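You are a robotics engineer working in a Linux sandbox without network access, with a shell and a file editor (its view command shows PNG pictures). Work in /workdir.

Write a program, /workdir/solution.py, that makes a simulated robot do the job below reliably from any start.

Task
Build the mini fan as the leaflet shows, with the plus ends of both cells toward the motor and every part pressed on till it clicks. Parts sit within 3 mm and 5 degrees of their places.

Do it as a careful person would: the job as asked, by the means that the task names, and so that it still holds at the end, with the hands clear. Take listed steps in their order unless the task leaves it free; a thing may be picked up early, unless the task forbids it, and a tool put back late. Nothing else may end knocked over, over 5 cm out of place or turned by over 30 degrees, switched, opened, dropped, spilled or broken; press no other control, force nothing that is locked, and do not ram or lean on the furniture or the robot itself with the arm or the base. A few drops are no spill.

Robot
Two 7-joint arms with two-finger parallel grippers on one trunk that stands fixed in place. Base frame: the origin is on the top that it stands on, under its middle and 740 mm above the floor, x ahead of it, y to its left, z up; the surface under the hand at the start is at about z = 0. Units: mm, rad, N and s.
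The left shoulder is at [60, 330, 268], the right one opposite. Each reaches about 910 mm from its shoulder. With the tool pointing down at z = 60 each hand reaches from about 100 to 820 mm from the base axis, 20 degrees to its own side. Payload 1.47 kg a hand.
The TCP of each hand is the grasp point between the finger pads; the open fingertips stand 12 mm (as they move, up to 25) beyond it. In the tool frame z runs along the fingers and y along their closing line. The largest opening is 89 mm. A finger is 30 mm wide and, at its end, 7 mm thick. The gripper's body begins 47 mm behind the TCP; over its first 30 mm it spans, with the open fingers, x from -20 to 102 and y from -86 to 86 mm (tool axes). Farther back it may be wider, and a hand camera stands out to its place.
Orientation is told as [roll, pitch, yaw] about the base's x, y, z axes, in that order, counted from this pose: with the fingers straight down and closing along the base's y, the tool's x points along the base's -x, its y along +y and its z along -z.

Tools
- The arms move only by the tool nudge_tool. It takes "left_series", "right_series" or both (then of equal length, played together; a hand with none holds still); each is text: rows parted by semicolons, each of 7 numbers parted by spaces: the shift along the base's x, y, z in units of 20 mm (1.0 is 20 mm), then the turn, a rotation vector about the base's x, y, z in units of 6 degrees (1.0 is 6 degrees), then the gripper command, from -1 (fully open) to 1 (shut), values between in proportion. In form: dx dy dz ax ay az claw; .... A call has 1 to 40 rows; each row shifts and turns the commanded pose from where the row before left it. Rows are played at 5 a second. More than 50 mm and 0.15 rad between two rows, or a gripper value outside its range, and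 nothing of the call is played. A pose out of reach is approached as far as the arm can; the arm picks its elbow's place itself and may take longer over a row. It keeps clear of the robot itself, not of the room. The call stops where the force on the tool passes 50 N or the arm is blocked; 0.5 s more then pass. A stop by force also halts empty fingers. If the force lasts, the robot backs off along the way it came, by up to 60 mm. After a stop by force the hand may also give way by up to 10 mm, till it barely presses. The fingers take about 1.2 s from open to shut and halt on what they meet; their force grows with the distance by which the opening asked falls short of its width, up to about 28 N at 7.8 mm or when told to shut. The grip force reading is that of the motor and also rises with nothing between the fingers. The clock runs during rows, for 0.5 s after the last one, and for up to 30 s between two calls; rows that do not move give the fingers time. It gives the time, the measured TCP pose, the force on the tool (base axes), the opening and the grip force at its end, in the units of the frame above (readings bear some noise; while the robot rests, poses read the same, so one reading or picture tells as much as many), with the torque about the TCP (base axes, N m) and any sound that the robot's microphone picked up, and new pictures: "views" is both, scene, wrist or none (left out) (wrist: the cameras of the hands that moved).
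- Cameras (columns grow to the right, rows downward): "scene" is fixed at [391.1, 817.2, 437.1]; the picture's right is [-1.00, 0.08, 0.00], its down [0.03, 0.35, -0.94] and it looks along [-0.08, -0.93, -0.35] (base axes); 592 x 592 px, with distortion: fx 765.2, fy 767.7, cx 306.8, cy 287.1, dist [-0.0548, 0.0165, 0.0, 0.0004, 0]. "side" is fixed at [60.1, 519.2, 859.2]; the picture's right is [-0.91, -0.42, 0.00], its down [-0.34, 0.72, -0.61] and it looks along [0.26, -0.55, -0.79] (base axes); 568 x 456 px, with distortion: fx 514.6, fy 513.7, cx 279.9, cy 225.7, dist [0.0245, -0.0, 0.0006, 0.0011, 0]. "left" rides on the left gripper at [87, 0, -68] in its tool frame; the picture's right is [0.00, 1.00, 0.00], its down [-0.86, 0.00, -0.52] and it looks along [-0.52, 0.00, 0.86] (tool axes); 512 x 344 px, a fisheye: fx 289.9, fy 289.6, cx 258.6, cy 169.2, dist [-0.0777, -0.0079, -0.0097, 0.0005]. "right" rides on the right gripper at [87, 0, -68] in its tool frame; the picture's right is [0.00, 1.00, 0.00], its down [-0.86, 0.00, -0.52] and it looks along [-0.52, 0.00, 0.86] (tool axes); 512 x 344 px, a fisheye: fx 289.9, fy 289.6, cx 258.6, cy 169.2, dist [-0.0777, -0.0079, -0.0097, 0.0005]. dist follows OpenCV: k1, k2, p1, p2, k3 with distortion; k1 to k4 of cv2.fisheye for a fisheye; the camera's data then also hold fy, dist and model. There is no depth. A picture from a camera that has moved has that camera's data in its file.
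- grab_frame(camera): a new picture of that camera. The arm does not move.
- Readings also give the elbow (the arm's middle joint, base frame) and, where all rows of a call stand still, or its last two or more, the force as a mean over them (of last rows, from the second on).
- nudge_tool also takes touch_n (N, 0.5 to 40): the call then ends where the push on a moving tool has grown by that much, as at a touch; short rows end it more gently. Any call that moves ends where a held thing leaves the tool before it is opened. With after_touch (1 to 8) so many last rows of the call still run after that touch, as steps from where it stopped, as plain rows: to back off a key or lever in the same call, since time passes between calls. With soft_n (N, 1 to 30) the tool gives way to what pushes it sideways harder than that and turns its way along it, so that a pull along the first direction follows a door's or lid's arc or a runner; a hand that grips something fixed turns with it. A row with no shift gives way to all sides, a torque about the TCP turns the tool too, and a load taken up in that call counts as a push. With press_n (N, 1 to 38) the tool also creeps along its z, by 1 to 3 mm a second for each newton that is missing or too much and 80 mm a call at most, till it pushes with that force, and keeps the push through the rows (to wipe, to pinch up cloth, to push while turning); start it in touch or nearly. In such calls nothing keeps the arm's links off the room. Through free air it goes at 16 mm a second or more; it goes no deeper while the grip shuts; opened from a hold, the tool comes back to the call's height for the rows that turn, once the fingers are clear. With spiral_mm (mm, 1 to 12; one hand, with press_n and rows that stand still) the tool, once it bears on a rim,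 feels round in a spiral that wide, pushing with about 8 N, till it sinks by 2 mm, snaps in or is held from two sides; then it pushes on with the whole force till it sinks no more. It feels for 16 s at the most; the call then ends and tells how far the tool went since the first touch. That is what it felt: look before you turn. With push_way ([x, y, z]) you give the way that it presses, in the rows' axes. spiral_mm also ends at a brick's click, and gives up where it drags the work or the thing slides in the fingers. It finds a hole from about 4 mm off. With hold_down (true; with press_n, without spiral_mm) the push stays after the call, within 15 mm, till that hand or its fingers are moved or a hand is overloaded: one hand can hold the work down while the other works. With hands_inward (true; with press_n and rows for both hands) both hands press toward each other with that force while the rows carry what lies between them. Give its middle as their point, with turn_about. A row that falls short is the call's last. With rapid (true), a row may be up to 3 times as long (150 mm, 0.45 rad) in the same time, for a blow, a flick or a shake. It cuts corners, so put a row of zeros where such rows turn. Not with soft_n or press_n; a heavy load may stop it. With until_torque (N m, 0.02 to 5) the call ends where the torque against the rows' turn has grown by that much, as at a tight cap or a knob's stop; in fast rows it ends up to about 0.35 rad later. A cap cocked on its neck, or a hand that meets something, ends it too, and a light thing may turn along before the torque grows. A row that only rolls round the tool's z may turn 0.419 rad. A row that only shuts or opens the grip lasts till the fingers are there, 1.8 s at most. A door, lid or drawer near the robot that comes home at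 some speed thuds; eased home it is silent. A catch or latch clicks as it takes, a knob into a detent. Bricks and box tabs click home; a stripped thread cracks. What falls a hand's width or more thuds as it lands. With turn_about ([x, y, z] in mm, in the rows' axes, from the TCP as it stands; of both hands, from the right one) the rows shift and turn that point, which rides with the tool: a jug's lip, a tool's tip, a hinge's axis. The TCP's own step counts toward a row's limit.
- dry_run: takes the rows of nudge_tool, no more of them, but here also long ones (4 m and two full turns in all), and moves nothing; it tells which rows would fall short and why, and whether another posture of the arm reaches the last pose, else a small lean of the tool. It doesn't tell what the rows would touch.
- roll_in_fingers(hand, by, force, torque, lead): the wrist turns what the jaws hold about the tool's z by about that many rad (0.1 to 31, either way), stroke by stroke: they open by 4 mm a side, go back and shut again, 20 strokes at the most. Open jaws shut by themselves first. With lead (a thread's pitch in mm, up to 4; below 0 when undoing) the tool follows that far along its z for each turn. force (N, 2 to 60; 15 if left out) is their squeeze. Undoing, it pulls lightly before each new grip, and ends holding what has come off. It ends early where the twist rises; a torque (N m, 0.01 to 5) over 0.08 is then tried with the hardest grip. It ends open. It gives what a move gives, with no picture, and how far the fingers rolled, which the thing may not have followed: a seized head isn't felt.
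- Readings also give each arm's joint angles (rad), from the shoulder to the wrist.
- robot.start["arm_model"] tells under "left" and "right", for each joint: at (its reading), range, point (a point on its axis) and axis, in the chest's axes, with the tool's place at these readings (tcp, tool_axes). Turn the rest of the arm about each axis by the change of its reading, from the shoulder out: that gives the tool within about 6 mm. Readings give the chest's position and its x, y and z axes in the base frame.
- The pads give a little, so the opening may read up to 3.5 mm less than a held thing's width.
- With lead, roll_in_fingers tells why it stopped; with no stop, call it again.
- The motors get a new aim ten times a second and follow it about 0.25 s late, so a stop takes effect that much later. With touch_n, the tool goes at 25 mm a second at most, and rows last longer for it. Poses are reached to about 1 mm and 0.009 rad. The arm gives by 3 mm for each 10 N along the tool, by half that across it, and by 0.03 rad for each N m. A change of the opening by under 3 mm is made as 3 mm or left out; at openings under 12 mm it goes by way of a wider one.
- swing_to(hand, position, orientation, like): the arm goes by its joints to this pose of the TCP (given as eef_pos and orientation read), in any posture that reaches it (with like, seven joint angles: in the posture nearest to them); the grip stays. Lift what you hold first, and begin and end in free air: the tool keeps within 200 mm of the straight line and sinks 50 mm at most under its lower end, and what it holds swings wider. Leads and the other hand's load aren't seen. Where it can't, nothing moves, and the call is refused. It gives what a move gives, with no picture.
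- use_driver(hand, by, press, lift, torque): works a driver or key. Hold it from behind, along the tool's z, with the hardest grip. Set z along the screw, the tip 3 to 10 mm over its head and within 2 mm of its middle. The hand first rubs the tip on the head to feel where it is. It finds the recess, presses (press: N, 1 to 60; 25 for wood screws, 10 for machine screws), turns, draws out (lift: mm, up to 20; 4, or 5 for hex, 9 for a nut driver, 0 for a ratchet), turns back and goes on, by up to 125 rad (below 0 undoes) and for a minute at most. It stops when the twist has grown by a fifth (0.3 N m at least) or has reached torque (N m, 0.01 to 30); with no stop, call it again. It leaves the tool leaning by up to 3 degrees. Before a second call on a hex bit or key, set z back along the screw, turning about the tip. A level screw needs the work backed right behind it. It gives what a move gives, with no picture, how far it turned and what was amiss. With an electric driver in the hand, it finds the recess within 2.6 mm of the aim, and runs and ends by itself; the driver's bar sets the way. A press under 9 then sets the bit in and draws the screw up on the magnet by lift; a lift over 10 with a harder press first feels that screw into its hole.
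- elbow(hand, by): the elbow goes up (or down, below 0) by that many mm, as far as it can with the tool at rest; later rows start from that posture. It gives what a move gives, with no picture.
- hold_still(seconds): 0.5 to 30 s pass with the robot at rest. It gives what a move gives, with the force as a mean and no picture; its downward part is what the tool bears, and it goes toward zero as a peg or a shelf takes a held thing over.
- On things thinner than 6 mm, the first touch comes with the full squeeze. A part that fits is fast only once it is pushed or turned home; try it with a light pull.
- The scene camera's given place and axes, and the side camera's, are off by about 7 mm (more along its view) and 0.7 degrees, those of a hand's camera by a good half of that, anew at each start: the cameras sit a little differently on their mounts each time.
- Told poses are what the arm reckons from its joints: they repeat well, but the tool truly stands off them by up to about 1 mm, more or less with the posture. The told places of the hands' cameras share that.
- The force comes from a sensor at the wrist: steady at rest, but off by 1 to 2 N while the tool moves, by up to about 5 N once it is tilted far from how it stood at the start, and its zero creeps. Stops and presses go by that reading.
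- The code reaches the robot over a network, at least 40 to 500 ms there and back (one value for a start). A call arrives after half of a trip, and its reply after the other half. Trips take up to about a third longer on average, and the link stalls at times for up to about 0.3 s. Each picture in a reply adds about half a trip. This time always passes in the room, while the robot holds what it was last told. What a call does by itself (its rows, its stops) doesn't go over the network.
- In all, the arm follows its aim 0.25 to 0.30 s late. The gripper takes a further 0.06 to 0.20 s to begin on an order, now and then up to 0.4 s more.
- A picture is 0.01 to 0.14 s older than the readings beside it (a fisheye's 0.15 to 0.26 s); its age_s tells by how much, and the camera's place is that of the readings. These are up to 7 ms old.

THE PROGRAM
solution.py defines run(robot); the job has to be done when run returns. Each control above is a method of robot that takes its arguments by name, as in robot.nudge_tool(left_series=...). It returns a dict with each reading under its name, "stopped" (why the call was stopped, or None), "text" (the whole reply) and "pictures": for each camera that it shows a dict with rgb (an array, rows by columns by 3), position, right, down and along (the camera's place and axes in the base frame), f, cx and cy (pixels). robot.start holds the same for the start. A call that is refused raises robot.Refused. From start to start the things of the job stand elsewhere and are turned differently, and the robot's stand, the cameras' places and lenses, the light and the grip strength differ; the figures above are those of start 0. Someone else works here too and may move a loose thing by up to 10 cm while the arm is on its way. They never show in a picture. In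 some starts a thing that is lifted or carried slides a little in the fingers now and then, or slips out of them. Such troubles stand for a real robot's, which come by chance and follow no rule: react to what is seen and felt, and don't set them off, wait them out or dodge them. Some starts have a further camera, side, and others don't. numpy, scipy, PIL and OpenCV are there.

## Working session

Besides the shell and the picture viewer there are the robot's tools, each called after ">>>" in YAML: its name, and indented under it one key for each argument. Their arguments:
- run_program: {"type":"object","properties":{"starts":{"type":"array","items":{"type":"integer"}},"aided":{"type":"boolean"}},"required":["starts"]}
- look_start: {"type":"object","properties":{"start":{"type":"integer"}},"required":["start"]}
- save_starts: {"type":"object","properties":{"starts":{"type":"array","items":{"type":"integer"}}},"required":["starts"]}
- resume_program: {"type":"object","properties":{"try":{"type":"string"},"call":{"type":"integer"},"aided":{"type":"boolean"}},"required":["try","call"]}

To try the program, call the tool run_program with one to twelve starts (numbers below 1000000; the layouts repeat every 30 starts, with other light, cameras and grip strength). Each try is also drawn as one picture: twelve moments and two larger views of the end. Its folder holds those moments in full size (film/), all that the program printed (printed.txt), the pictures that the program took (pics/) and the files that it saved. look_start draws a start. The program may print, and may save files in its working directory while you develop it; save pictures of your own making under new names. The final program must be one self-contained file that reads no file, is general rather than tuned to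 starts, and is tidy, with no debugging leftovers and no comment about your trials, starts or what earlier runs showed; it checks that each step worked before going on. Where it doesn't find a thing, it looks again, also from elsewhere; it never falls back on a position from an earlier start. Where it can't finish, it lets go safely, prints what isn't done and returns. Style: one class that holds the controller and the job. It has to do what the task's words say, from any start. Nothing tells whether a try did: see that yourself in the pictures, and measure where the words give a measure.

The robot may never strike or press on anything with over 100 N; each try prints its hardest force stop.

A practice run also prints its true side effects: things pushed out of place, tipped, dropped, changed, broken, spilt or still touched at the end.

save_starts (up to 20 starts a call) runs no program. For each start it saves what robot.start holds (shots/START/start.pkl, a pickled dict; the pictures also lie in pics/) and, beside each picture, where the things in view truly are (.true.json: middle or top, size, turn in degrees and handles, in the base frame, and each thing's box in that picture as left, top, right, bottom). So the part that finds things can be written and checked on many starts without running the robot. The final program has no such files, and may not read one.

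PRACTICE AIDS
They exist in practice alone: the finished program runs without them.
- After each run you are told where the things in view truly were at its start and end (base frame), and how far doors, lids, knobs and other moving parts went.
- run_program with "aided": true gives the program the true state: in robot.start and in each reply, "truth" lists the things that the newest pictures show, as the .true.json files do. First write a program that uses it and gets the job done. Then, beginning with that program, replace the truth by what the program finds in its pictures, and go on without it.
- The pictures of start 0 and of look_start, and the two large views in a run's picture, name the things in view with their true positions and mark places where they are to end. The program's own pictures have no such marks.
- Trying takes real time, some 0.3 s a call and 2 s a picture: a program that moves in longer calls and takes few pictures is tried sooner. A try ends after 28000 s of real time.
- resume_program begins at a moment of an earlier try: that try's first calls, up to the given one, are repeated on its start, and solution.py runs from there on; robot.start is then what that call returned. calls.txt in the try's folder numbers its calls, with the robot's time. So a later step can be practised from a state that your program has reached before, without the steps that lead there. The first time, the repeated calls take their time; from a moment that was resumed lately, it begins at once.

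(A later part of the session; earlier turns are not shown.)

```bash
cd /workdir && sed -n 1,520p dev/main.py
```

```text
"""Builds the mini fan: motor, dish, propeller, cage, two cells and the cover go onto the stick.

Poses are 4 x 4 matrices in the base frame, in mm.  A hand's pose has its origin at the TCP, z up the
fingers, y along their closing line and x the way its camera looks.  The stick's pose has its origin
on the board under the middle of the cell holder and x toward the motor.  A part's pose has the
stick's axes once the part is home.
"""
import math
import re
from itertools import product
from types import SimpleNamespace as Record

import cv2
import numpy as np
from scipy.optimize import least_squares
from scipy.spatial.transform import Rotation

UP = np.array([0.0, 0.0, 1.0])


def frame(position=(0, 0, 0), turn=(0, 0, 0)):
    pose = np.eye(4)
    pose[:3, :3], pose[:3, 3] = Rotation.from_rotvec(turn).as_matrix(), position
    return pose


def spin(angle):
    return frame(turn=angle * UP)


def placed(pose, points):
    return np.asarray(points, float) @ pose[:3, :3].T + pose[:3, 3]


def wrap(angle):
    return (angle + math.pi) % math.tau - math.pi


def heading(pose):
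    """How far a pose is turned about the vertical, whatever its lean."""
    return math.atan2(pose[1, 0] - pose[0, 1], pose[0, 0] + pose[1, 1])


def tilt(pose):
    return math.acos(min(pose[2, 2], 1))


def shortest_turn(start, end):
    """The rotation vector that takes one unit vector to another."""
    axis = np.cross(start, end)
    return axis * math.atan2(np.linalg.norm(axis), start @ end) / max(np.linalg.norm(axis), 1e-9)


def rings(*levels, flats=99):
    """Points on level circles, each given as (radius, height), cut off by two flats."""
    angle = np.linspace(0, math.tau, 48, endpoint=False)
    return np.vstack([np.c_[r * np.cos(angle), np.clip(r * np.sin(angle), -flats, flats), np.full(48, z)]
                      for r, z in levels])


def corners(x, y, *heights):
    return np.array([[i * x, j * y, z] for z in heights for i, j in ((1, 1), (-1, 1), (-1, -1), (1, -1))], float)


def grid(xs, ys, z):
    return np.array([[x, y, z] for x in xs for y in ys], float)


def kind_of_part(name, width, turns=(0, 180), **traits):
    usual = dict(grips=[(turn, width) for turn in turns], asides=[0], rests=[0], free=None, lid=None, falls=[])
    return Record(name=name, width=width, **{**usual, **traits})


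def add_fall(part, x, z, origin, second=0, **traits):
    """Notes a way in which a part may lie after a fall, with its x, its z and its origin so.

    It is described like a part of its own.  The hand that takes it over does so at x = second.
    """
    upright = np.eye(4)
    upright[:3] = np.c_[x, np.cross(z, x), z, origin]
    shapes = [(kind, colour, placed(upright, points)) for kind, colour, points in part.shapes]
    usual = dict(vars(part), shapes=shapes, rests=[0], lid=None, falls=[])
    part.falls.append(Record(upright=upright, second=second, **{**usual, **traits}))


# How far a fit may move a part, along and about its own axes.
LEVEL = (3, 3, 0.05, 0.002, 0.002, 0.1)
LOOSE = (10, 10, 10, 0.4, 0.4, 0.4)
SEATED = (1, 1, 2, 0.05, 0.1, 0.1)
HELD_BY_FLATS = (3, 0.5, 3, 0.004, 0.15, 0.004)
HELD_BY_RIM = (3, 2, 3, 0.04, 0.15, 0.15)

# The parts, in the leaflet's order.
#   shapes: convex pieces of one colour: a solid's outline, a rib or a seam within it, a flat face or hole
#   blob: height, length and breadth of the first shape seen from above
#   lid: points on the closed top of a part whose outline is the same when it is upside down
#   rests: heights of the origin when the part lies level;  free: the axis that it is round about
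#   grips: turns of the hand (degrees) with the width between the fingers;  asides: how far off the middle
#   tips, slack: the fingertips' height over the origin, and the part's play, when it is held
#   seat: its place on the stick;  entry: how far above that it first touches
#   guided: below this height it keeps its way by itself;  gentle: the most that it is pushed with till then
#   top, thumb: the height and the opening at which the fingertips press it home
ROUND = dict(turns=range(0, 360, 15), slack=HELD_BY_RIM)
CELL = dict(shapes=[("solid", "blue", rings((7, -25), (7, 14))[:, ::-1]),
                    ("solid", "grey", rings((7, 14), (7, 23.8))[:, ::-1]),
                    ("seam", "blue", rings((7, 14))[np.arange(7, -8, -1), ::-1])],
            blob=(7, 42, 15), rests=[7], free=0, width=14, tips=-3.5, slack=HELD_BY_FLATS,
            grips=[(0, 14), (180, 14), (90, 50), (270, 50)], asides=range(-12, 13, 2),
            entry=14, guided=7.5, gentle=3.5, top=7, thumb=0)
PARTS = MOTOR, DISH, PROPELLER, CAGE, _, _, COVER = [
    kind_of_part("motor", seat=(115.5, -8, 3),
                 shapes=[("face", "grey", rings((10, 24), flats=7.2)),
                         ("solid", "warm", rings((9.9, 0), (9.9, 3), flats=7.7))],
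                 blob=(24, 20, 15), width=15, tips=17, slack=HELD_BY_FLATS,
                 grips=[(0, 15), (180, 15), (90, 20), (270, 20)], asides=range(-10, 11, 5),
                 entry=13, guided=5, gentle=11, top=24.6, thumb=8),
    kind_of_part("dish", seat=(115.5, -8, 16),
                 shapes=[("solid", "pink", rings((29, 0), (29, 7.4), (25.7, 11.6))),
                         ("hole", "pink", corners(9.8, 7.75, 2.8)),
                         ("rib", "pink", corners(1.25, 4.5, 0, 2.8) + [0, 17, 0]),
                         ("rib", "pink", corners(1.25, 4.5, 0, 2.8) - [0, 17, 0])],
                 blob=(6, 60, 58), width=58, tips=2.5, **ROUND,
                 entry=12, guided=5, gentle=7, top=11.6, thumb=48),
    kind_of_part("propeller", seat=(115.5, -8, 30),
                 shapes=[("solid", "teal", rings((22.9, 0.8), (22.9, 7)))], lid=grid(range(-2, 3), range(-2, 3), 10),
                 blob=(12, 47, 45), rests=[0, 10], free=2, width=46, tips=1.8, **ROUND,
                 entry=7, guided=3.3, gentle=7, top=11, thumb=0),
    kind_of_part("cage", seat=(115.5, -8, 24),
                 shapes=[("solid", "warm", rings((29.7, 0), (29.7, 6), (29.6, 16), (20.6, 21.8)))],
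                 blob=(10, 64, 60), free=2, width=59, tips=2.5, **ROUND,
                 entry=5, guided=2.8, gentle=7, top=22, thumb=0),
    kind_of_part("first cell", seat=(28, 0, 19.3), **CELL),
    kind_of_part("second cell", seat=(-28, 0, 19.3), **CELL),
    kind_of_part("cover", seat=(0, 0, 9.9),
                 shapes=[("solid", "warm", corners(59.3, 13.05, 0, 18.8))],
                 lid=grid(range(-56, 57, 4), (-10, 0, 10), 18.8),
                 blob=(10, 122, 31), width=26, tips=6.2, slack=HELD_BY_FLATS, asides=range(-45, 46, 15),
                 entry=16, guided=3.3, gentle=6, top=19.6, thumb=0),
]
for can_roll, cap_roll, rest in (-0.5, -0.5, 10), (0, 0, 10), (0.5, 0.5, 10), (0, math.pi / 2, 7.7):
    can = placed(frame([18.5, 0, 0], [can_roll, 0, 0]), corners(9.5, 7.2, 6.8))
    cap = placed(frame(turn=[cap_roll, 0, 0]), rings((10, 4), (10, 9), flats=7.7)[:, ::-1])
    add_fall(MOTOR, (0, 1, 0), (1, 0, 0), (4, 0, 0), shapes=[("face", "grey", can), ("solid", "warm", cap)],
             rests=[rest], free=0, width=18, grips=[(0, 18), (180, 17)], asides=range(0, 31, 6), tips=-5)
for round_part in DISH, PROPELLER, CAGE:
    add_fall(round_part, (0, -1, 0), (0, 0, -1), (0, 0, round_part.top))
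add_fall(COVER, (1, 0, 0), (0, 0, -1), (0, 0, 18.8), second=-42)
add_fall(COVER, (-1, 0, 0), (0, 1, 0), (0, -10, 13.05), second=-42, width=20, grips=[(0, 20), (180, 20)],
         shapes=[("solid", "warm", corners(59.3, 10, 0, 26.1))])
SIGNS = np.array([[x, 0, 11.5] for x in (38.2, 17.87, -17.87, -38.2)])  # + and - in the cell holder
STICK = Record(middle=34, length=225, breadth=42, height=26, head=46)  # with its cradle; head: the finished guard
BOARD_THICKNESS = 25
FULL_OPENING = 88.7
OVERVIEWS = [(270, 60, 0), (270, 220, 0), (300, -80, 0), (420, 60, 0), (330, 60, math.pi)]  # x, y to the side, turn
MAP = np.stack(np.meshgrid(np.arange(20., 580), np.arange(-520., 520), indexing="ij"), -1)  # 1 mm a cell


class FanBuilder:
    def __init__(self, robot):
        self.robot = robot
        self.reading = robot.start
        self.arms = [Record(name=name, side=side, shoulder=np.array([60.0, 330 * side]), claw=-1, parked=False,
                            mount=np.zeros(6), floor=BOARD_THICKNESS, stick=None)
                     for name, side in (("left", 1), ("right", -1))]
        self.sounds = []
        self.done = []
        self.held = None
        self.attempt = 0
        self.board = np.zeros(MAP.shape[:2], np.uint8)
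        self.bumps = np.zeros(MAP.shape[:2])
        self.wide_view = None
        self.near_views = []

    # ------------------------------------------------------------------ moving

    def read(self, name):
        return np.array(self.reading[f"{self.arm.name}_{name}"], float)

    @property
    def pose(self):
        return frame(self.read("eef_pos"), Rotation.from_euler("xyz", self.read("orientation")).as_rotvec())

    def call(self, control, **arguments):
        """Works a control, and keeps the readings and the sounds of its reply."""
        reply = getattr(self.robot, control)(**arguments)
        if "left_eef_pos" in reply:
            self.reading = reply
        for line in reply["text"].splitlines():
            if line.startswith("heard"):
                self.sounds += re.findall("snap|pop", line)
        return reply

    def clicked(self):
        return self.sounds.count("snap") > self.sounds.count("pop")

    @staticmethod
    def fingertip(opening):
        """How far the fingertips stand beyond the TCP."""
        return math.sqrt(55 ** 2 - (opening / 2 - 8.9) ** 2) - 30

    def bearing(self, point):
        """The way from the shoulder to a point, counted toward the other arm."""
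        x, y = point[:2] - self.arm.shoulder
        return math.atan2(-self.arm.side * y, x)

    def wrist(self, pose):
        """The last joint's angle at this pose, with the elbow straight up."""
        return wrap(self.bearing(pose[:3, 3]) - math.pi + self.arm.side * heading(pose))

    def rows(self, start, end, step=30, turn_step=0.13):
        """Rows for a straight way between two poses, turning the way round that the wrist allows."""
        turn = wrap(heading(end) - heading(start))
        if abs(turn) > 0.3:
            drift = self.bearing(end[:3, 3]) - self.bearing(start[:3, 3])
            wrist = self.read("joint angles")[6] + drift + self.arm.side * turn
            if abs(wrist) > math.pi:
                turn -= self.arm.side * math.copysign(math.tau, wrist)
        lean, last = (Rotation.from_matrix((spin(-heading(p)) @ p)[:3, :3]).as_rotvec() for p in (start, end))
        shift = end[:3, 3] - start[:3, 3]
        count = 1 + int(max(np.linalg.norm(shift) / step, (abs(turn) + np.linalg.norm(last - lean)) / turn_step))
        t = np.linspace(0, 1, count + 1)[:, None]
        way = Rotation.from_rotvec((heading(start) + t * turn) * UP) * Rotation.from_rotvec(lean + t * (last - lean))
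        return [np.r_[shift / count, turn] for turn in (way[1:] * way[:-1].inv()).as_rotvec()]

    def series(self, rows):
        units = np.array([20] * 3 + [math.radians(6)] * 3)
        text = ";".join(" ".join(f"{value:.5f}" for value in (*(row / units), self.arm.claw)) for row in rows)
        return {f"{self.arm.name}_series": text}

    def play(self, rows, **options):
        """Plays rows; False if they were stopped."""
        for first in range(0, len(rows), 40):
            if self.call("nudge_tool", **self.series(rows[first:first + 40]), **options)["stopped"]:
                return False
        return True

    def shift(self, by):
        return self.play([np.r_[by, 0, 0, 0]])

    def move(self, target, step=30, **options):
        """Goes straight to a pose and comes to rest; False if a touch or the loss of the load cut it short."""
        for _ in range(2):
            if self.play(self.rows(self.pose, target, step) + [np.zeros(6)] * 2, **options):
                return True
            if options or self.held:
                return False
        raise RuntimeError(f"the {self.arm.name} arm is blocked")

    def land(self, target):
        """Eases the hand to a pose and takes out what error is left; False if a touch stopped it well short."""
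        unhindered = self.move(target, step=10, touch_n=6)
        for _ in range(2 * unhindered):
            error = target[:3, 3] - self.pose[:3, 3]
            if np.abs(error).max() < 0.5 or np.linalg.norm(error) > 4:
                break
            self.shift(error)
        return np.linalg.norm(target[:3, 3] - self.pose[:3, 3]) < 3.5

    def rise(self, height, step=20):
        """Goes straight up until the TCP is at least this far over the board."""
        lack = self.arm.floor + height - self.pose[2, 3]
        return lack < 1 or self.move(frame(lack * UP) @ self.pose, step)

    def grip(self, opening):
        self.arm.claw = max(1 - 2 * opening / FULL_OPENING, -1)
        self.shift(np.zeros(3))

    def in_reach(self, *poses):
        rows = [row for start, end in zip((self.pose, *poses), poses) for row in self.rows(start, end, 60, 0.6)]
        return "fall short" not in self.call("dry_run", **self.series(rows))["text"]

    def posture(self, pose):
        """The joint angles, roughly, that put the hand at a pose with the elbow straight up."""
        wrist, sideways = placed(pose, 250 * UP), 1 - pose[2, 2]
        bearing, elbow = self.bearing(wrist), 2.3 + 0.3 * sideways
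        shoulder = (np.linalg.norm(wrist[:2] - self.arm.shoulder) - 450) / 280 + 0.6 * sideways
        forearm = Rotation.from_euler("ZY", [-self.arm.side * bearing, min(shoulder + elbow - math.pi, -0.3)])
        roll, bend, twist = (forearm.inv() * Rotation.from_matrix(pose[:3, :3])).as_euler("ZYZ")
        return [bearing, shoulder, 0, elbow, self.arm.side * roll, bend, wrap(self.arm.side * twist - math.pi)]

    def swing(self, target):
        """Takes the hand to a pose high over the board by the joints; the elbow stays up, clear of the walls."""
        self.rise(135)
        orientation = Rotation.from_matrix(target[:3, :3]).as_euler("xyz")
        try:
            reply = self.call("swing_to", hand=self.arm.name, position=target[:3, 3].tolist(),
                              orientation=orientation.tolist(), like=self.posture(target))
        except self.robot.Refused:
            self.move(target)
        else:
            if reply["stopped"] and not self.held:
                raise RuntimeError(f"the {self.arm.name} arm is blocked")

    def stand(self, xy, height, yaw):
        """An upright pose over a place, kept clear of the arm's own column."""
        out = np.asarray(xy[:2], float) - self.arm.shoulder
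        out *= max(1, 235 / np.linalg.norm(out))
        return frame([*(self.arm.shoulder + out), self.arm.floor + height], yaw * UP)

    def park(self):
        """Goes up, clear of the leaflet, and out to the side."""
        if self.arm.parked:
            return
        self.rise(110)
        high = self.pose
        high[0, 3], high[2, 3] = min(high[0, 3], 400), max(high[2, 3], 345)
        self.move(high, step=45)
        self.swing(frame([290, 480 * self.arm.side, 345], self.arm.side * math.pi / 2 * UP))
        self.arm.parked = True

    def use(self, arm):
        if arm is not self.arm:
            self.park()
        self.arm = arm
        if arm.parked:
            arm.parked = False
            self.overview()

    # ------------------------------------------------------------------ seeing

    def look(self):
        self.call("hold_still", seconds=0.5)
        return self.view_of(self.call("grab_frame", camera=self.arm.name)["pictures"][self.arm.name])

    def view_of(self, picture):
        """A picture with its camera and its colours, which are balanced on the green of the board."""
        rgb = picture["rgb"].astype(np.float32)
        soft = cv2.GaussianBlur(rgb, (0, 0), 0.8) + 8
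        red, blue = np.log(soft[..., 0] / soft[..., 1]), np.log(soft[..., 2] / soft[..., 1])
        green = (red < -0.2) & (blue < -0.15) & (soft[..., 1] > 60)
        light = soft.max(2) / 165
        if green.mean() > 0.02:
            red -= np.median(red[green]) + 0.45
            blue -= np.median(blue[green]) + 0.52
            light *= 165 / np.median(soft[..., 1][green])
        tint, hue = np.hypot(red, blue), np.degrees(np.arctan2(blue, red))

        def sector(low, high, least):
            return (hue > low) & (hue < high) & (tint > least)

        def strong(image, share):
            return image > share * cv2.dilate(image, np.ones((15, 15)))

        masks = dict(board=sector(-143, -120, 0.25), teal=sector(-180, -144, 0.3), pink=sector(5, 50, 0.25),
                     warm=sector(-100, -25, 0.45) & (light > 0.28),
                     blue=sector(95, 170, 0.25) & strong(soft[..., 2] - soft[..., 0], 0.25),
                     grey=strong(light * (tint < 0.17), 0.56) & (light > 0.42))
        told = np.eye(4)
        told[:3] = np.c_[picture["right"], picture["down"], picture["along"], picture["position"]]
        view = Record(rgb=rgb, masks={name: mask.astype(np.float32) for name, mask in masks.items()},
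                      told=told, arm=self.arm, hand=self.pose, dist=picture["dist"],
                      f=np.array([picture["f"], picture["fy"]]), centre=np.array([picture["cx"], picture["cy"]]))
        for part in self.done:  # a fitted part counts neither for nor against another of its colour
            _, colour, points = part.shapes[0]
            hull = cv2.convexHull(self.project(view, placed(self.seat(part), 1.1 * points)).astype(np.int32))
            cv2.polylines(cv2.fillConvexPoly(view.masks[colour], hull, 0.5), [hull], True, 0.5, thickness=7)
        return view

    @staticmethod
    def camera(view):
        return view.told @ frame(view.arm.mount[:3], view.arm.mount[3:])

    def project(self, view, points):
        seen = placed(np.linalg.inv(self.camera(view)), points)
        radius = np.maximum(np.hypot(seen[..., 0], seen[..., 1]), 1e-9)
        angle = np.arctan2(radius, seen[..., 2])
        bent = np.where(angle < 1.05, angle * np.polyval([*view.dist[::-1], 1], angle ** 2), 9)
        return view.centre + view.f * seen[..., :2] * (bent / radius)[..., None]

    @staticmethod
    def in_view(view, pixels):
        return ((pixels > 5) & (pixels < np.array(view.rgb.shape[1::-1]) - 6)).all(1)

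    @staticmethod
    def sample(image, pixels):
        return cv2.remap(image, pixels.astype(np.float32), None, cv2.INTER_LINEAR)

    def plan(self, view, image, height):
        """An image of a view laid out on the map, for things at this height over the board."""
        points = np.dstack([MAP, np.full(MAP.shape[:2], view.arm.floor + height)])
        return self.sample(image, self.project(view, points))

    @staticmethod
    def blobs(mask):
        """Middle, length, breadth and heading of each patch on the map."""
        for contour in cv2.findContours(mask.astype(np.uint8), cv2.RETR_EXTERNAL, cv2.CHAIN_APPROX_SIMPLE)[0]:
            box = cv2.boxPoints(cv2.minAreaRect(contour))[:, ::-1] + MAP[0, 0]
            short, long = sorted((box[1] - box[0], box[2] - box[1]), key=np.linalg.norm)
            yield Record(xy=box.mean(0), length=np.linalg.norm(long) + 1, breadth=np.linalg.norm(short) + 1,
                         yaw=math.atan2(long[1], long[0]))

    @staticmethod
    def on_map(image, points):
        cell = np.clip(np.rint(np.asarray(points)[..., :2] - MAP[0, 0]), 0, np.array(image.shape) - 1).astype(int)
        return image[cell[..., 0], cell[..., 1]]

    def bare(self, views):
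        """The places on the map where the board is bare, by the first view that shows them."""
        seen = np.zeros(MAP.shape[:2])
        for view in views:
            seen = np.where(seen > 0.99, seen, self.plan(view, 1 + view.masks["board"], 0))
        return cv2.morphologyEx(cv2.medianBlur((seen > 1.5).astype(np.uint8), 3), cv2.MORPH_OPEN, np.ones((7, 7)))

    def free_spot(self, views, near, radius):
        room = cv2.distanceTransform(self.bare(views), cv2.DIST_L2, 3)
        cost = np.linalg.norm(MAP - near[:2], axis=2) + 50 * np.maximum(radius - room, 0)
        cost += 5 * np.maximum(np.abs(np.linalg.norm(MAP - self.arm.shoulder, axis=2) - 420) - 170, 0)
        return MAP[np.unravel_index(cost.argmin(), cost.shape)]

    def overview(self, number=0):
        x, y, yaw = OVERVIEWS[number]
        self.swing(frame([x, y * self.arm.side, 300], yaw * UP))
        self.grip(FULL_OPENING)
        self.wide_view = self.look()

    # ------------------------------------------------------------------ the stick and the cameras

    def sight_stick(self, view):
        """The stick's rough pose: the long thing on the board, with its white switch toward the motor."""
        contours = cv2.findContours(self.bare([view]), cv2.RETR_EXTERNAL, cv2.CHAIN_APPROX_SIMPLE)[0]
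        if not contours:
            return None
        hull = cv2.convexHull(max(contours, key=cv2.contourArea))
        board = cv2.fillConvexPoly(np.zeros_like(self.board), hull, 1)
        cv2.fillConvexPoly(self.board, cv2.convexHull(cv2.findNonZero(self.board | board)), 1)
        things = cv2.erode(board, np.ones((9, 9))) & (self.plan(view, view.masks["board"], 8) < 0.5)
        white = cv2.blur(self.plan(view, view.masks["grey"] * view.rgb.mean(2), 14), (9, 9))
        for blob in self.blobs(cv2.morphologyEx(things, cv2.MORPH_OPEN, np.ones((5, 5)))):
            if abs(blob.length - STICK.length) < 30 and abs(blob.breadth - STICK.breadth) < 20:
                poses = [frame([*blob.xy, self.arm.floor], yaw * UP) @ frame([-STICK.middle, 0, 0])
                         for yaw in (blob.yaw, blob.yaw + math.pi)]
                switch = [[x, y, 0] for x in range(67, 88, 2) for y in (-4, 0, 4)]
                return max(poses, key=lambda pose: self.on_map(white, placed(pose, switch)).max())
        return None

    def signs(self, view, reach):
        """The signs of the cell holder that a view shows, as (view, sign, pixel), sought this far round."""
        signs = SIGNS[2 * sum(part.free == 0 for part in self.done):]
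        if not len(signs):
            return []
        scale = 3
        half = np.array([reach + 48, reach + 12]) * scale
        cells = np.stack(np.indices(2 * half + 1), -1)

        def pixels(cells):
            points = np.concatenate([(cells - half) / scale, np.full_like(cells[..., :1], SIGNS[0, 2], float)], -1)
            return self.project(view, placed(self.arm.stick, points))

        image = self.sample(view.rgb.mean(2), pixels(cells))
        disc = cv2.getStructuringElement(cv2.MORPH_ELLIPSE, (6 * scale + 1,) * 2)
        spots = cv2.morphologyEx(cv2.GaussianBlur(image, (0, 0), 1), cv2.MORPH_TOPHAT, disc)
        spots = cv2.GaussianBlur(spots, (0, 0), 1.3 * scale) - cv2.GaussianBlur(spots, (0, 0), 3 * scale)
        spots = cv2.dilate(np.sqrt(np.maximum(spots, 0)), np.ones((5, 5)))
        n, matches = reach * scale, []
        for angle in np.radians(np.linspace(-reach, reach, 11) / 4):
            pattern = np.rint(placed(spin(angle), signs)[:, :2] * scale).astype(int) + half
            score = sum(spots[i - n:i + n + 1, j - n:j + n + 1] for i, j in pattern)
            matches.append((score.max(), pattern + np.unravel_index(score.argmax(), score.shape) - n))
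        found = []
        for sign, middle in zip(signs, max(matches, key=lambda match: match[0])[1]):
            for _ in range(4):
                distance = np.linalg.norm(cells - middle, axis=2) / scale
                inner, rim = distance <= 4, (distance > 4) & (distance < 5.2)
                slope = np.dstack([cells - middle, np.ones(image.shape)])
                rest = image - slope @ np.linalg.lstsq(slope[rim], image[rim], rcond=None)[0]
                peak = rest[inner].max()
                weight = np.maximum(rest[inner] - 0.3 * peak, 1e-9)
                middle = weight @ cells[inner] / weight.sum()
            if peak > max(20, 6 * rest[rim].std()):
                found.append((view, sign, pixels(middle)))
        return found

    def adjust(self, signs, stick_play, mount_play):
        """Moves the stick, and the camera on its mount, until the signs lie where they were seen."""
        arm, stick, mount = self.arm, self.arm.stick, self.arm.mount
        play = np.r_[stick_play * np.array([1, 1, 0.01]), mount_play * np.array([1, 1, 1.5, 0.002, 0.002, 0.002])]

        def errors(change):
            x, y, yaw, *rest = change * play
            arm.stick, arm.mount = stick @ frame([x, y, 0], yaw * UP), mount + rest
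            misses = [self.project(view, placed(arm.stick, sign)) - pixel for view, sign, pixel in signs]
            return np.r_[np.ravel(misses) / 0.3, change]

        misses = errors(least_squares(errors, np.zeros(9), loss="soft_l1").x)[:-9] * 0.3
        return np.linalg.norm(misses.reshape(-1, 2), axis=1)

    def feel_board(self, xy):
        """Takes the board's height from a touch with the fingertips."""
        opening, yaw = 30, self.arm.side * math.pi / 2
        self.swing(self.stand(xy, 135, yaw))
        self.grip(opening)
        self.move(self.stand(xy, self.fingertip(opening) + 30, yaw))
        self.move(self.stand(xy, self.fingertip(opening) + 6, yaw), step=4, touch_n=5)
        self.shift(2 * UP)
        idle = self.read("contact_force")
        for _ in range(25):
            self.shift(-1.2 * UP)
            if self.read("contact_force")[2] - idle[2] > 3:
                self.arm.floor = self.pose[2, 3] - self.fingertip(opening)
                self.rise(90)
                self.grip(FULL_OPENING)
                return
        raise RuntimeError("the board was not felt")

    def calibrate(self):
        """Finds the board's height, the stick and the camera's place on the hand."""
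        arm = self.arm
        for number in range(len(OVERVIEWS)):
            if number:
                self.overview(number)
            arm.stick = self.sight_stick(self.wide_view)
            if arm.stick is None:
                continue
            beside = placed(arm.stick, [-40 * arm.side, 70, 0])
            self.feel_board(self.free_spot([self.wide_view], beside, 35))
            arm.stick[2, 3] = arm.floor
            signs = []
            for turn, ahead, height in ((90, 40, 95), (180, 55, 90), (180, 15, 47), (90, 20, 47),
                                        (0, 15, 47), (0, 55, 90)):
```

```bash
cd /workdir && sed -n 520,1020p dev/main.py
```

```text
                                        (0, 15, 47), (0, 55, 90)):
                pose = arm.stick @ spin(math.pi / 2 + arm.side * math.radians(turn)) @ frame([ahead, 0, height])
                self.move(pose, step=45)
                signs += self.signs(self.look(), 18 if len(signs) < 7 else 8)
                if signs:
                    stick, arm.mount = arm.stick, np.zeros(6)
                    misses = self.adjust(signs, 20, 4)
            if signs and np.sum(misses < 1) >= 15:
                self.adjust([sign for sign, miss in zip(signs, misses) if miss < 1.5], 20, 4)
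                return
            arm.mount = np.zeros(6)
        raise RuntimeError("the stick was not found")

    def inspect(self, part):
        """Looks at the stick near a part's seat, and follows it where it has shifted in its cradle."""
        self.rise(100)
        self.grip(FULL_OPENING)
        self.move(self.stand(placed(self.arm.stick, [0.55 * part.seat[0], 0, 0]), 105, self.arm.side * math.pi / 2))
        view, before = self.look(), self.arm.stick
        signs = self.signs(view, 3)
        if len(signs) > 1 and self.adjust(signs, 0.6, 0).max() > 1.5:
            self.arm.stick = before
        return view

    # ------------------------------------------------------------------ finding parts

    def outline(self, view, shapes, pose):
        """For each shape: its colour, points on its visible edge, their pixels and their outward directions."""
        local = np.linalg.inv(self.camera(view)) @ pose

        def straight(points):
            seen = placed(local, points)
            return (seen[:, :2] / np.maximum(seen[:, 2:], 1) * view.f).astype(np.float32)

        whole = cv2.convexHull(straight(np.vstack([points for _, _, points in shapes])))
        for kind, colour, points in shapes:
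            if kind in ("face", "hole") and local[:3, 2] @ local[:3, 3] > 0:
                continue
            hull = cv2.convexHull(straight(points), returnPoints=False)[:, 0]
            loop = points if kind == "seam" else points[np.r_[hull, hull[0]]]
            run = np.r_[0, np.cumsum(np.linalg.norm(np.diff(straight(loop), axis=0), axis=1))]
            at = np.linspace(0, run[-1], int(np.clip(run[-1] / 3, 24, 120)), endpoint=False)
            edge, onward = (np.stack([np.interp(s, run, values) for values in loop.T], 1) for s in (at, at + 0.1))
            pixels = self.project(view, placed(pose, edge))
            along = self.project(view, placed(pose, onward)) - pixels
            outward = along[:, ::-1] * [1, -1] / np.maximum(np.linalg.norm(along, axis=1), 1e-9)[:, None]
            keep = self.in_view(view, pixels)
            if kind == "solid":
                keep &= [cv2.pointPolygonTest(whole, point, True) < 0.7 for point in straight(edge).tolist()]
            if keep.any():
                yield (kind, colour), edge[keep], pixels[keep], outward[keep] * (-1 if kind == "hole" else 1)

    def edges(self, view, colour, pixels, outward, reach):
        """How many pixels outward of each point its colour ends, and whether it does so clearly."""
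        steps = np.arange(-reach - 3, reach + 3.1, 0.5)
        lines = pixels[:, None] + outward[:, None] * steps[:, None]
        inside, n = self.sample(view.masks[colour], lines), len(steps) - 12
        drop = sum(inside[:, 6 - k:6 - k + n] - inside[:, 6 + k:6 + k + n] for k in (1, 2, 3, 4)) / 4
        best, each = np.argmax(drop - 0.25 * np.abs(steps[6:-6]) / reach, axis=1), np.arange(len(pixels))
        across = self.sample(view.rgb, lines)[each[:, None], best[:, None] + np.arange(1, 12)]
        own = across[:, :4].mean(1) + 1
        change = own - across[:, -2:].mean(1)
        change -= 0.93 * own * ((change * own).sum(1) / (own * own).sum(1))[:, None]  # shading is no edge
        slope = np.maximum(np.einsum("nkc,nc->nk", -np.diff(across, axis=1), change), 0) ** 2 + 1e-6
        return steps[best + 6] + slope @ np.arange(-2.25, 2.3, 0.5) / slope.sum(1), drop[each, best] > 0.5

    def fit(self, part, views, start, spread, reaches=(7, 5, 3, 3)):
        """The pose near a start at which a part's outline lies on the edges, and the share of it that does."""
        spread, change = np.array(spread, float), np.zeros(6)
        if part.free is not None:
            spread[3 + part.free] = 0.001
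        prior, probes = np.diag(spread ** -2), np.array([0.1] * 3 + [0.002] * 3)

        def moved(by):
            return start @ frame(by[:3], by[3:])

        for reach in reaches:
            found, nearby = [], [moved(change + probe) for probe in np.diag(probes)]
            for view in views:
                for (kind, colour), edge, pixels, outward in self.outline(view, part.shapes, moved(change)):
                    shifts = self.project(view, np.stack([placed(pose, edge) for pose in nearby])) - pixels
                    found.append(((shifts * outward).sum(2).T / probes, np.full(len(edge), kind + colour),
                                  *self.edges(view, colour, pixels, outward, reach)))
            if not found:
                return start, 0
            slopes, shape, offset, clear = map(np.concatenate, zip(*found))
            miss = offset
            for _ in range(6):
                weighted = slopes.T * (clear * 4 / (reach ** 2 + 25 * miss ** 2))
                step = np.linalg.solve(weighted @ slopes + prior, weighted @ offset - prior @ change)
                miss = offset - slopes @ step
            change += step
        good = clear & (np.abs(miss) < 1.4)
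        names = {kind + colour for kind, colour, _ in part.shapes}
        return moved(change), sum(good[shape == name].mean() for name in set(shape)) / len(names)

    def seat(self, part):
        return self.arm.stick @ frame(part.seat)

    def surface(self, xy):
        """The height of the board, or of the table beside it."""
        return self.arm.floor - BOARD_THICKNESS * (self.on_map(self.board, xy) == 0)

    def far_edge(self):
        return MAP[self.board > 0][:, 0].max()

    def single_out(self, mask, blob, length, breadth):
        """Where one part lies in a patch that two touching parts have made."""
        places = MAP[mask & (np.linalg.norm(MAP - blob.xy, axis=2) < blob.length / 2)]
        body = grid(np.linspace(-0.45, 0.45, 9) * length, np.linspace(-0.3, 0.3, 3) * breadth, 0)
        options = []
        for yaw in np.radians(range(0, 180, 10)):
            inner, outer = (self.on_map(mask, places[:, None] + placed(spin(yaw), points)[:, :2]).mean(1)
                            for points in (body, body * [1.4, 2.4, 1]))
            score = inner - 0.5 * outer
            options.append(Record(score=score.max(), xy=places[score.argmax()], yaw=yaw, length=length,
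                                  breadth=breadth))
        return max(options, key=lambda option: option.score)

    def sight(self, part, view):
        """Patches in a view that may be the part; first the likeliest, or a cell that lies on the holder."""
        height, length, breadth = part.blob
        height += self.surface(MAP) - self.arm.floor
        colour, twins = part.shapes[0][1], part.free == 0
        mask = self.plan(view, view.masks[colour], height) > 0.51
        mask &= MAP[..., 0] < self.far_edge() + 45  # the leaflet's pictures stand behind the board
        if colour == "grey":
            mask &= cv2.dilate(self.plan(view, view.masks["blue"], height), np.ones((25, 25))) < 0.5
        ranked = []
        for blob in self.blobs(cv2.morphologyEx(mask.astype(np.uint8), cv2.MORPH_OPEN, np.ones((2, 2)))):
            if twins and 1.6 < blob.length * blob.breadth / length / breadth < 6:
                blob = self.single_out(mask, blob, length, breadth)
            misfit = abs(math.log(blob.length / length)) + abs(math.log(blob.breadth / breadth))
            if misfit < 0.95:
                rank = misfit + self.over_stick(blob.xy) * (-1 if twins else 1)
                ranked.append((rank + 2 * (self.surface(blob.xy) < self.arm.floor), blob))
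        return [blob for _, blob in sorted(ranked, key=lambda entry: entry[0])]

    def over_stick(self, xy):
        x, y = (xy - self.arm.stick[:2, 3]) @ self.arm.stick[:2, :2]
        return abs(x - STICK.middle) < STICK.length / 2 and abs(y) < STICK.breadth / 2 + 5

    def match(self, part, views, blob):
        """The pose at which a part fits the patch that shows it best, and the share of its outline that fits."""
        floor, ahead = self.surface(blob.xy), heading(self.arm.stick)
        middle = part.shapes[0][2].mean(0) * [1, 1, 0]
        if part.free == 2:
            starts = [spin(ahead)] + [spin(ahead + k * math.pi / 2) @ frame(turn=[0.45, 0, 0]) for k in range(4)]
        else:
            turns = range(0, 360 if abs(middle[0]) > 1 else 180, 180 if blob.length > 2 * blob.breadth else 30)
            starts = [spin(blob.yaw + math.radians(turn)) @ frame(-middle) for turn in turns]
        base = frame([*blob.xy, floor + part.rests[-1]])
        pose, share = max((self.fit(part, views, base @ start, LOOSE, (20, 14, 10, 7, 5, 3, 3)) for start in starts),
                          key=lambda result: result[1])
        if part.free == 2:
            pose = frame(pose[:3, 3], shortest_turn(UP, pose[:3, 2])) @ spin(ahead)
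        elif part.free == 0:
            pose = frame(pose[:3, 3], heading(pose) * UP) @ frame(turn=[0, -math.asin(pose[2, 0]), 0])
        elif abs(middle[0]) < 1 and math.cos(heading(pose) - ahead) < 0:
            pose = pose @ spin(math.pi)
        for rest in part.rests:
            if tilt(pose) < 0.25 and abs(pose[2, 3] - floor - rest) < 4.5:
                level = self.fit(part, views, frame([*pose[:2, 3], floor + rest], heading(pose) * UP), LEVEL)
                if level[1] > share - 0.15:
                    return level
        return pose, share

    def hollow(self, part, view, pose):
        """Whether a view shows the shade of a part's inside where its closed top should be."""
        pixels = self.project(view, placed(pose, part.lid))
        light = self.sample(view.rgb.max(2), pixels[None])[0, self.in_view(view, pixels)]
        return len(light) > 0 and light.min() < 0.65 * light.max()

    def locate(self, part, views, blob):
        """The way a part lies (itself, or one of its falls) and its pose; None where no outline fits."""
        found = []
        for lie in [part] + part.falls * (self.attempt > 0):
            pose, share = self.match(lie, views, blob)
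            if share < (0.35 if lie is part and self.over_stick(blob.xy) else 0.5):
                continue
            if self.attempt > 0 and lie.lid is not None and self.hollow(lie, views[0], pose):
                continue
            found.append((share + 0.1 * (lie is part) + 0.2 * (tilt(pose) < 0.001), lie, pose))
        return max(found, key=lambda result: result[0])[1:] if found else None

    def survey(self, part, xy):
        """Locates a part from two close views of a place."""
        yaw = self.arm.side * math.pi / 2
        ahead = min(85 - part.blob[1] / 2, 55) * spin(yaw)[:2, 0]
        self.swing(self.stand(xy + ahead, 120, yaw))
        above = self.look()
        blobs = [blob for blob in self.sight(part, above) if np.linalg.norm(blob.xy - xy) < 30]
        if not blobs:
            return None
        self.move(self.stand(blobs[0].xy, 75, yaw))
        self.near_views = [above, self.look()]
        return self.locate(part, self.near_views, blobs[0])

    def find(self, part):
        """Finds a part with the hand that is nearer to it; looks over the board anew where it must."""
        for number in [None] * (self.attempt == 0) + [0, *range(len(OVERVIEWS))]:
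            if number is not None:
                self.overview(number)
            for blob in self.sight(part, self.wide_view)[:1 if number is None else 3]:
                arm = min(self.arms, key=lambda arm: np.linalg.norm(blob.xy - arm.shoulder) - 80 * (arm is self.arm))
                if arm is not self.arm:
                    self.use(arm)
                    self.swing(self.stand(arm.stick[:2, 3], 135, arm.side * math.pi / 2))
                    self.inspect(part)
                found = self.survey(part, blob.xy)
                if found:
                    return found
        raise RuntimeError(f"the {part.name} was not found")

    # ------------------------------------------------------------------ taking and fitting parts

    def finger_points(self, opening):
        """The corners and sides of both fingertips, in the hand's frame."""
        return np.array([[x, side * (opening / 2 + y), -self.fingertip(opening)]
                         for x in (-15, -7, 0, 7, 15) for y in (0, 8) for side in (1, -1)])

    def obstacles(self, xy):
        """A map of how badly things are in the fingertips' way round a place."""
        bare = self.bare(self.near_views)
        if self.on_map(self.board, xy):
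            return self.bumps + cv2.morphologyEx(self.board & (1 - bare), cv2.MORPH_OPEN, np.ones((10, 10)))
        leaflet = np.maximum(MAP[..., 0] - xy[0] - 7, 0) * (xy[0] > self.far_edge() - 5)
        return self.bumps + 2 * cv2.dilate(bare, np.ones((3, 3))) + 0.1 * leaflet

    def grasps(self, part, pose):
        """Ways to take a part, the best first."""
        obstacles, nominal = self.obstacles(pose[:2, 3]), self.arm.side * math.pi / 2
        out = np.r_[pose[:2, 3] - self.arm.shoulder, 0]
        outward = np.cross(UP, out) / np.linalg.norm(out)
        least = max(185 - np.linalg.norm(out), 0) / 230  # near its own column the arm needs a lean
        options = []
        for (turn, width), aside, gap, extra in product(part.grips, part.asides, (20, 9, 5), (0, 0.08, 0.17)):
            opening, usual = min(width + gap, FULL_OPENING), width == part.width
            pinch = pose @ spin(math.radians(turn)) @ frame([aside, 0, part.tips + 3])
            axis = np.eye(3)[0 if part.free == 0 and usual else 1]  # a lean about this keeps the pads on the part
            gain = pinch[:3, :3] @ axis @ outward
            hand = pinch @ frame(turn=axis * math.copysign(least + extra, gain))
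            hand = hand @ frame((self.fingertip(width) - 3) * UP)
            low = placed(hand, self.finger_points(width + 4))[:, 2].min() - self.surface(pose[:2, 3])
            hand = frame(max(1 - low, 0) * UP) @ hand
            tips = placed(hand, self.finger_points(opening))
            cost = 10 * self.on_map(obstacles, tips).mean() + 4 / gap + 2 * max(1 - low, 0)
            cost += 0.6 * (aside != 0) + 0.02 * abs(aside) + 0.6 * (not usual)
            cost += 30 * extra + 20 * (least + extra) * (1 - abs(gain)) + 20 * abs(pinch[2, 1])
            cost += 0.5 * abs(wrap(heading(hand) - nominal)) + 20 * max(abs(self.wrist(hand)) - 2.7, 0)
            cost += 2 * abs(math.sin(math.radians(turn))) * (part.free is None)
            options.append(Record(cost=cost, hand=hand, opening=opening, width=width, tips=tips,
                                  plain=usual and aside == 0))
        return sorted(options, key=lambda option: option.cost)

    def holding(self):
        """Whether the part is still between the fingers."""
        if self.held and self.read("opening") < self.held.grasp.width - 5:
            self.held = None
        return self.held is not None

    def let_go(self, back=25):
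        self.held = None
        self.grip(min(self.read("opening") + 14, FULL_OPENING))
        self.move(self.pose @ frame(back * UP), step=12)

    def shun(self, grasp):
        """Marks the places of the fingertips of a grasp that failed."""
        self.bumps += 0.3 * np.any([np.abs(MAP - tip[:2]).max(2) < 3 for tip in grasp.tips], 0)

    def pick(self, part, pose):
        """Takes hold of a part and notes how it lies in the hand; False if that failed."""
        for grasp in self.grasps(part, pose)[:80]:
            above = grasp.hand @ frame(45 * UP)
            if self.in_reach(above, grasp.hand):
                break
        else:
            raise RuntimeError(f"the {part.name} is out of reach")
        self.arm.claw = 1 - 2 * grasp.opening / FULL_OPENING
        self.move(above)
        if not self.land(grasp.hand):
            self.shun(grasp)
            return False
        spread = LEVEL if tilt(pose) < 0.01 else HELD_BY_RIM
        seen, share = self.fit(part, [self.look()], pose, spread)
        if share < 0.35 or np.linalg.norm(seen[:3, 3] - pose[:3, 3]) > 3:
            self.shun(grasp)
            return False
        self.grip(0)
        view = self.look()
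        if abs(self.read("opening") - grasp.width) > 4:
            self.shun(grasp)
            self.let_go()
            return False
        if part.slack is HELD_BY_FLATS and grasp.width == part.width:
            across = view.hand[:3, 1] * np.sign(view.hand[:3, 1] @ seen[:3, 1])
            seen[:3, :3] = Rotation.from_rotvec(shortest_turn(seen[:3, 1], across)).as_matrix() @ seen[:3, :3]
            spread = np.minimum(spread, (3, 3, 3, 0.004, 0.15, 0.004))
        pose, inward = self.fit(part, [view], seen, spread)[0], np.linalg.inv(view.hand)
        look = self.fit(part, [view], pose, part.slack)[0]
        self.held = Record(part=part, grasp=grasp, pose=inward @ pose, look=inward @ look)
        return True

    def check_hold(self):
        """Looks at the held part and follows it where it has slid in the fingers."""
        held, view = self.held, self.look()
        before = view.hand @ held.look
        now, share = self.fit(held.part, [view], before, held.part.slack, (24, 16, 10, 7, 5, 3, 3))
        points = held.part.shapes[0][2]
        shift = self.project(view, placed(now, points)) - self.project(view, placed(before, points))
        if share > 0.4 and np.linalg.norm(shift, axis=1).max() > 2.2:
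            look = np.linalg.inv(view.hand) @ now
            held.pose, held.look = look @ np.linalg.inv(held.look) @ held.pose, look

    def hand_for(self, place):
        """The hand's pose at which the held part is at a place; a round part turns as suits the hand."""
        part, pose = self.held.part, self.held.pose
        if part.free is not None:
            flip = pose[0, 0] < 0 if part.free == 0 else place[1, 0] * self.arm.side < 0
            plain = spin(math.pi * flip)
            turn = shortest_turn(plain[:3, part.free], pose[:3, part.free])
            pose = frame(pose[:3, 3], turn) @ plain
        return place @ np.linalg.inv(pose)

    def carry(self, hand):
        """Lifts the held part over all that is on its way and takes it above a hand pose."""
        start, end, socket = self.pose[:2, 3], hand[:2, 3], self.seat(MOTOR)[:2, 3]
        passes_head = np.linalg.norm(np.linspace(start, end, 50) - socket, axis=1).min() < 45 + self.held.part.blob[1] / 2
        clear = 9 + (min(STICK.head, 34 + 3 * len(self.done)) if passes_head and self.done else STICK.height)
        body = placed(self.held.pose, np.vstack([points for _, _, points in self.held.part.shapes]))
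        body = np.vstack([body, self.finger_points(self.held.grasp.width)])
        height = clear - min((body @ pose[2, :3]).min() for pose in (self.pose, hand))
        above = hand.copy()
        above[2, 3] = max(self.arm.floor + height, self.pose[2, 3])
        return self.rise(height, step=15) and self.holding() and self.move(above, step=25) and self.holding()

    def push(self, part, home, most):
        """Feels its way straight down to a pose, giving way sideways, until the part clicks or will not go.

        Ends with the push taken off, and tells how far above the pose it ended.
        """
        idle, aim = self.read("contact_force"), self.pose[:3, 3]
        outward = (aim[:2] - self.arm.shoulder) / np.linalg.norm(aim[:2] - self.arm.shoulder)
        touched, load, height = False, 0, math.inf
        for _ in range(45):
            force, off = self.read("contact_force") - idle, self.pose[:3, 3] - home[:3, 3]
            height = off[2]
            limit = most if height < part.guided else part.gentle
            if self.clicked() and height < 2 or force[2] > limit or height < -2.5:
                break
            if self.held and not self.holding():
                break
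            touching = np.linalg.norm(force) > 1.2
            touched |= touching
            sideways = 0.12 * force[:2] if touching else -0.5 * off[:2] * (not touched)
            bearing = force[2] if force[2] > 1 else 0
            sideways, load = sideways - 0.23 * (bearing - load) * outward, bearing  # the arm bends outward under load
            step = np.r_[sideways, -2 if not touched else -1 if force[2] < 5 else -1.5]
            aim = aim + step
            if not self.shift(step):
                aim = self.pose[:3, 3]
        self.shift(self.pose[:3, 3] - aim)
        return height

    def set_down(self):
        """Stands the held part on a bare spot of the board and lets go."""
        part = self.held.part
        spot = self.free_spot(self.near_views, self.pose[:3, 3], part.blob[1] / 2 + 25)
        hand = self.hand_for(frame([*spot, self.arm.floor + part.rests[0]], heading(self.arm.stick) * UP))
        if self.carry(hand) and self.move(frame(6 * UP) @ hand, step=5, touch_n=5):
            self.move(frame(-3 * UP) @ hand, step=1, touch_n=3)
        self.let_go()

    def turn_over(self, part):
        """Holds a fallen part out to the other hand, which takes it the right way up and stands it down."""
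        held, giver = self.held, self.arm
        taker = next(arm for arm in self.arms if arm is not giver)
        second = frame([held.part.second, 0, part.tips - 3 + self.fingertip(part.width)])
        relative = held.pose @ spin(-heading(held.pose)) @ held.part.upright @ second
        meeting = frame([390, 0, giver.floor + 190], [taker.side * -math.pi / 2, 0, 0])
        meeting = meeting @ spin(math.pi * (taker.side > 0))
        if not (self.rise(170) and self.holding()):
            return
        self.swing(meeting @ np.linalg.inv(relative))
        if self.holding():
            hand = taker.stick @ np.linalg.inv(giver.stick) @ self.pose @ relative
            self.arm, self.held, taker.parked = taker, None, False
            self.grip(min(part.width + 30, FULL_OPENING))
            self.swing(hand @ frame(60 * UP))
            if self.land(hand):
                self.grip(0)
            if -4 < self.read("opening") - part.width < 7:
                self.arm, held = giver, Record(part=part, grasp=Record(width=part.width), pose=np.linalg.inv(second))
            self.let_go(60)
            self.park()
            self.arm, self.held = taker if self.arm is giver else giver, held
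        self.swing(self.stand(meeting[:2, 3], 170, self.arm.side * math.pi / 2))
        if self.holding():
            self.set_down()

    def awkward(self, hand):
        """Whether the fingers would be in the way at the seat with the hand so."""
        return tilt(hand) > 0.2 or abs((np.linalg.inv(self.arm.stick) @ hand)[1, 0]) > 0.55

    def insert(self, part):
        """Takes the held part to its seat and pushes it in; True if it was left there."""
        if not self.awkward(self.hand_for(self.seat(part))):
            for along, across in ((0, 0), (0, 0), (1.3, 0), (-1.3, 0), (0, 1.3), (0, -1.3), (2.6, 0), (-2.6, 0)):
                place = self.seat(part) @ frame([along, across, 0])
                if not self.carry(self.hand_for(place)):
                    break
                self.check_hold()
                home = self.hand_for(place)
                if not self.holding() or self.awkward(home):
                    break
                self.land(frame((part.entry + 2.5) * UP) @ home)
                height = self.push(part, home, 22)
                if not self.holding():
                    break
                if self.clicked() or height < part.guided:
                    self.let_go()
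                    return True
        if self.holding():
            self.set_down()
        return False

    def press(self, part):
        """Presses a part that sits in its seat home with the fingertips."""
        home = self.seat(part) @ frame((part.top + self.fingertip(part.thumb)) * UP)
        home = frame(home[:3, 3], self.arm.side * math.pi / 2 * UP)
        self.grip(part.thumb)
        self.move(frame(35 * UP) @ home)
        self.land(frame((part.guided + 4) * UP) @ home)
        self.push(part, home, 28)
        self.move(frame(25 * UP) @ self.pose, step=12)

    def sits(self, part, pose):
        """Whether a part is in its seat: home if it has clicked, else ready to be pressed."""
        off = np.linalg.inv(self.seat(part)) @ pose
        above, slant, twist = (3, 0.09, 0.08) if self.clicked() else (part.guided + 1, 0.14, 0.05)
        axis = 0 if part.free == 0 else 2
        return (np.hypot(*off[:2, 3]) < 2.5 and -3 < off[2, 3] < above and off[axis, axis] > math.cos(slant)
                and (part.free is not None or abs(off[1, 0]) < twist))

    def build_in(self, part):
        """Fits one part, starting over whenever it is lost or will not go in."""
        self.sounds, self.bumps[:] = [], 0
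        at_seat, presses = False, 0
        for self.attempt in range(16):
            if at_seat:
                pose, share = self.fit(part, [self.inspect(part)], self.seat(part), SEATED)
                at_seat = share > 0.3 and self.sits(part, pose) and (self.clicked() or presses < 2)
            if not at_seat:
                lie, pose = self.find(part)
                at_seat = lie is part and self.sits(part, pose)
            if at_seat and self.clicked():
                self.done.append(part)
                return
            if at_seat and presses < 3:
                self.press(part)
                presses += 1
                continue
            at_seat, presses = False, 0
            if self.pick(lie, pose):
                if not self.held.grasp.plain:
                    self.set_down()
                elif lie is part:
                    at_seat = self.insert(part)
                else:
                    self.turn_over(part)
            self.held = None
            self.rise(90)
        raise RuntimeError(f"the {part.name} did not click home")

    # ------------------------------------------------------------------ the job

    def run(self):
        try:
            for self.arm in self.arms:
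                self.park()
            for arm in self.arms:
                self.use(arm)
                self.calibrate()
            for part in PARTS:
                self.build_in(part)
            print("The fan is built: all seven parts clicked home.")
        except (RuntimeError, self.robot.Refused) as trouble:
            print(f"Stopped: {trouble}. Not fitted:", ", ".join(part.name for part in PARTS[len(self.done):]))
        try:
            if self.holding():
                self.set_down()
            for self.arm in sorted(self.arms, key=lambda arm: arm is not self.arm):
                self.park()
        except (RuntimeError, self.robot.Refused) as trouble:
            print(f"The hands could not be parked: {trouble}.")


def run(robot):
    FanBuilder(robot).run()
```

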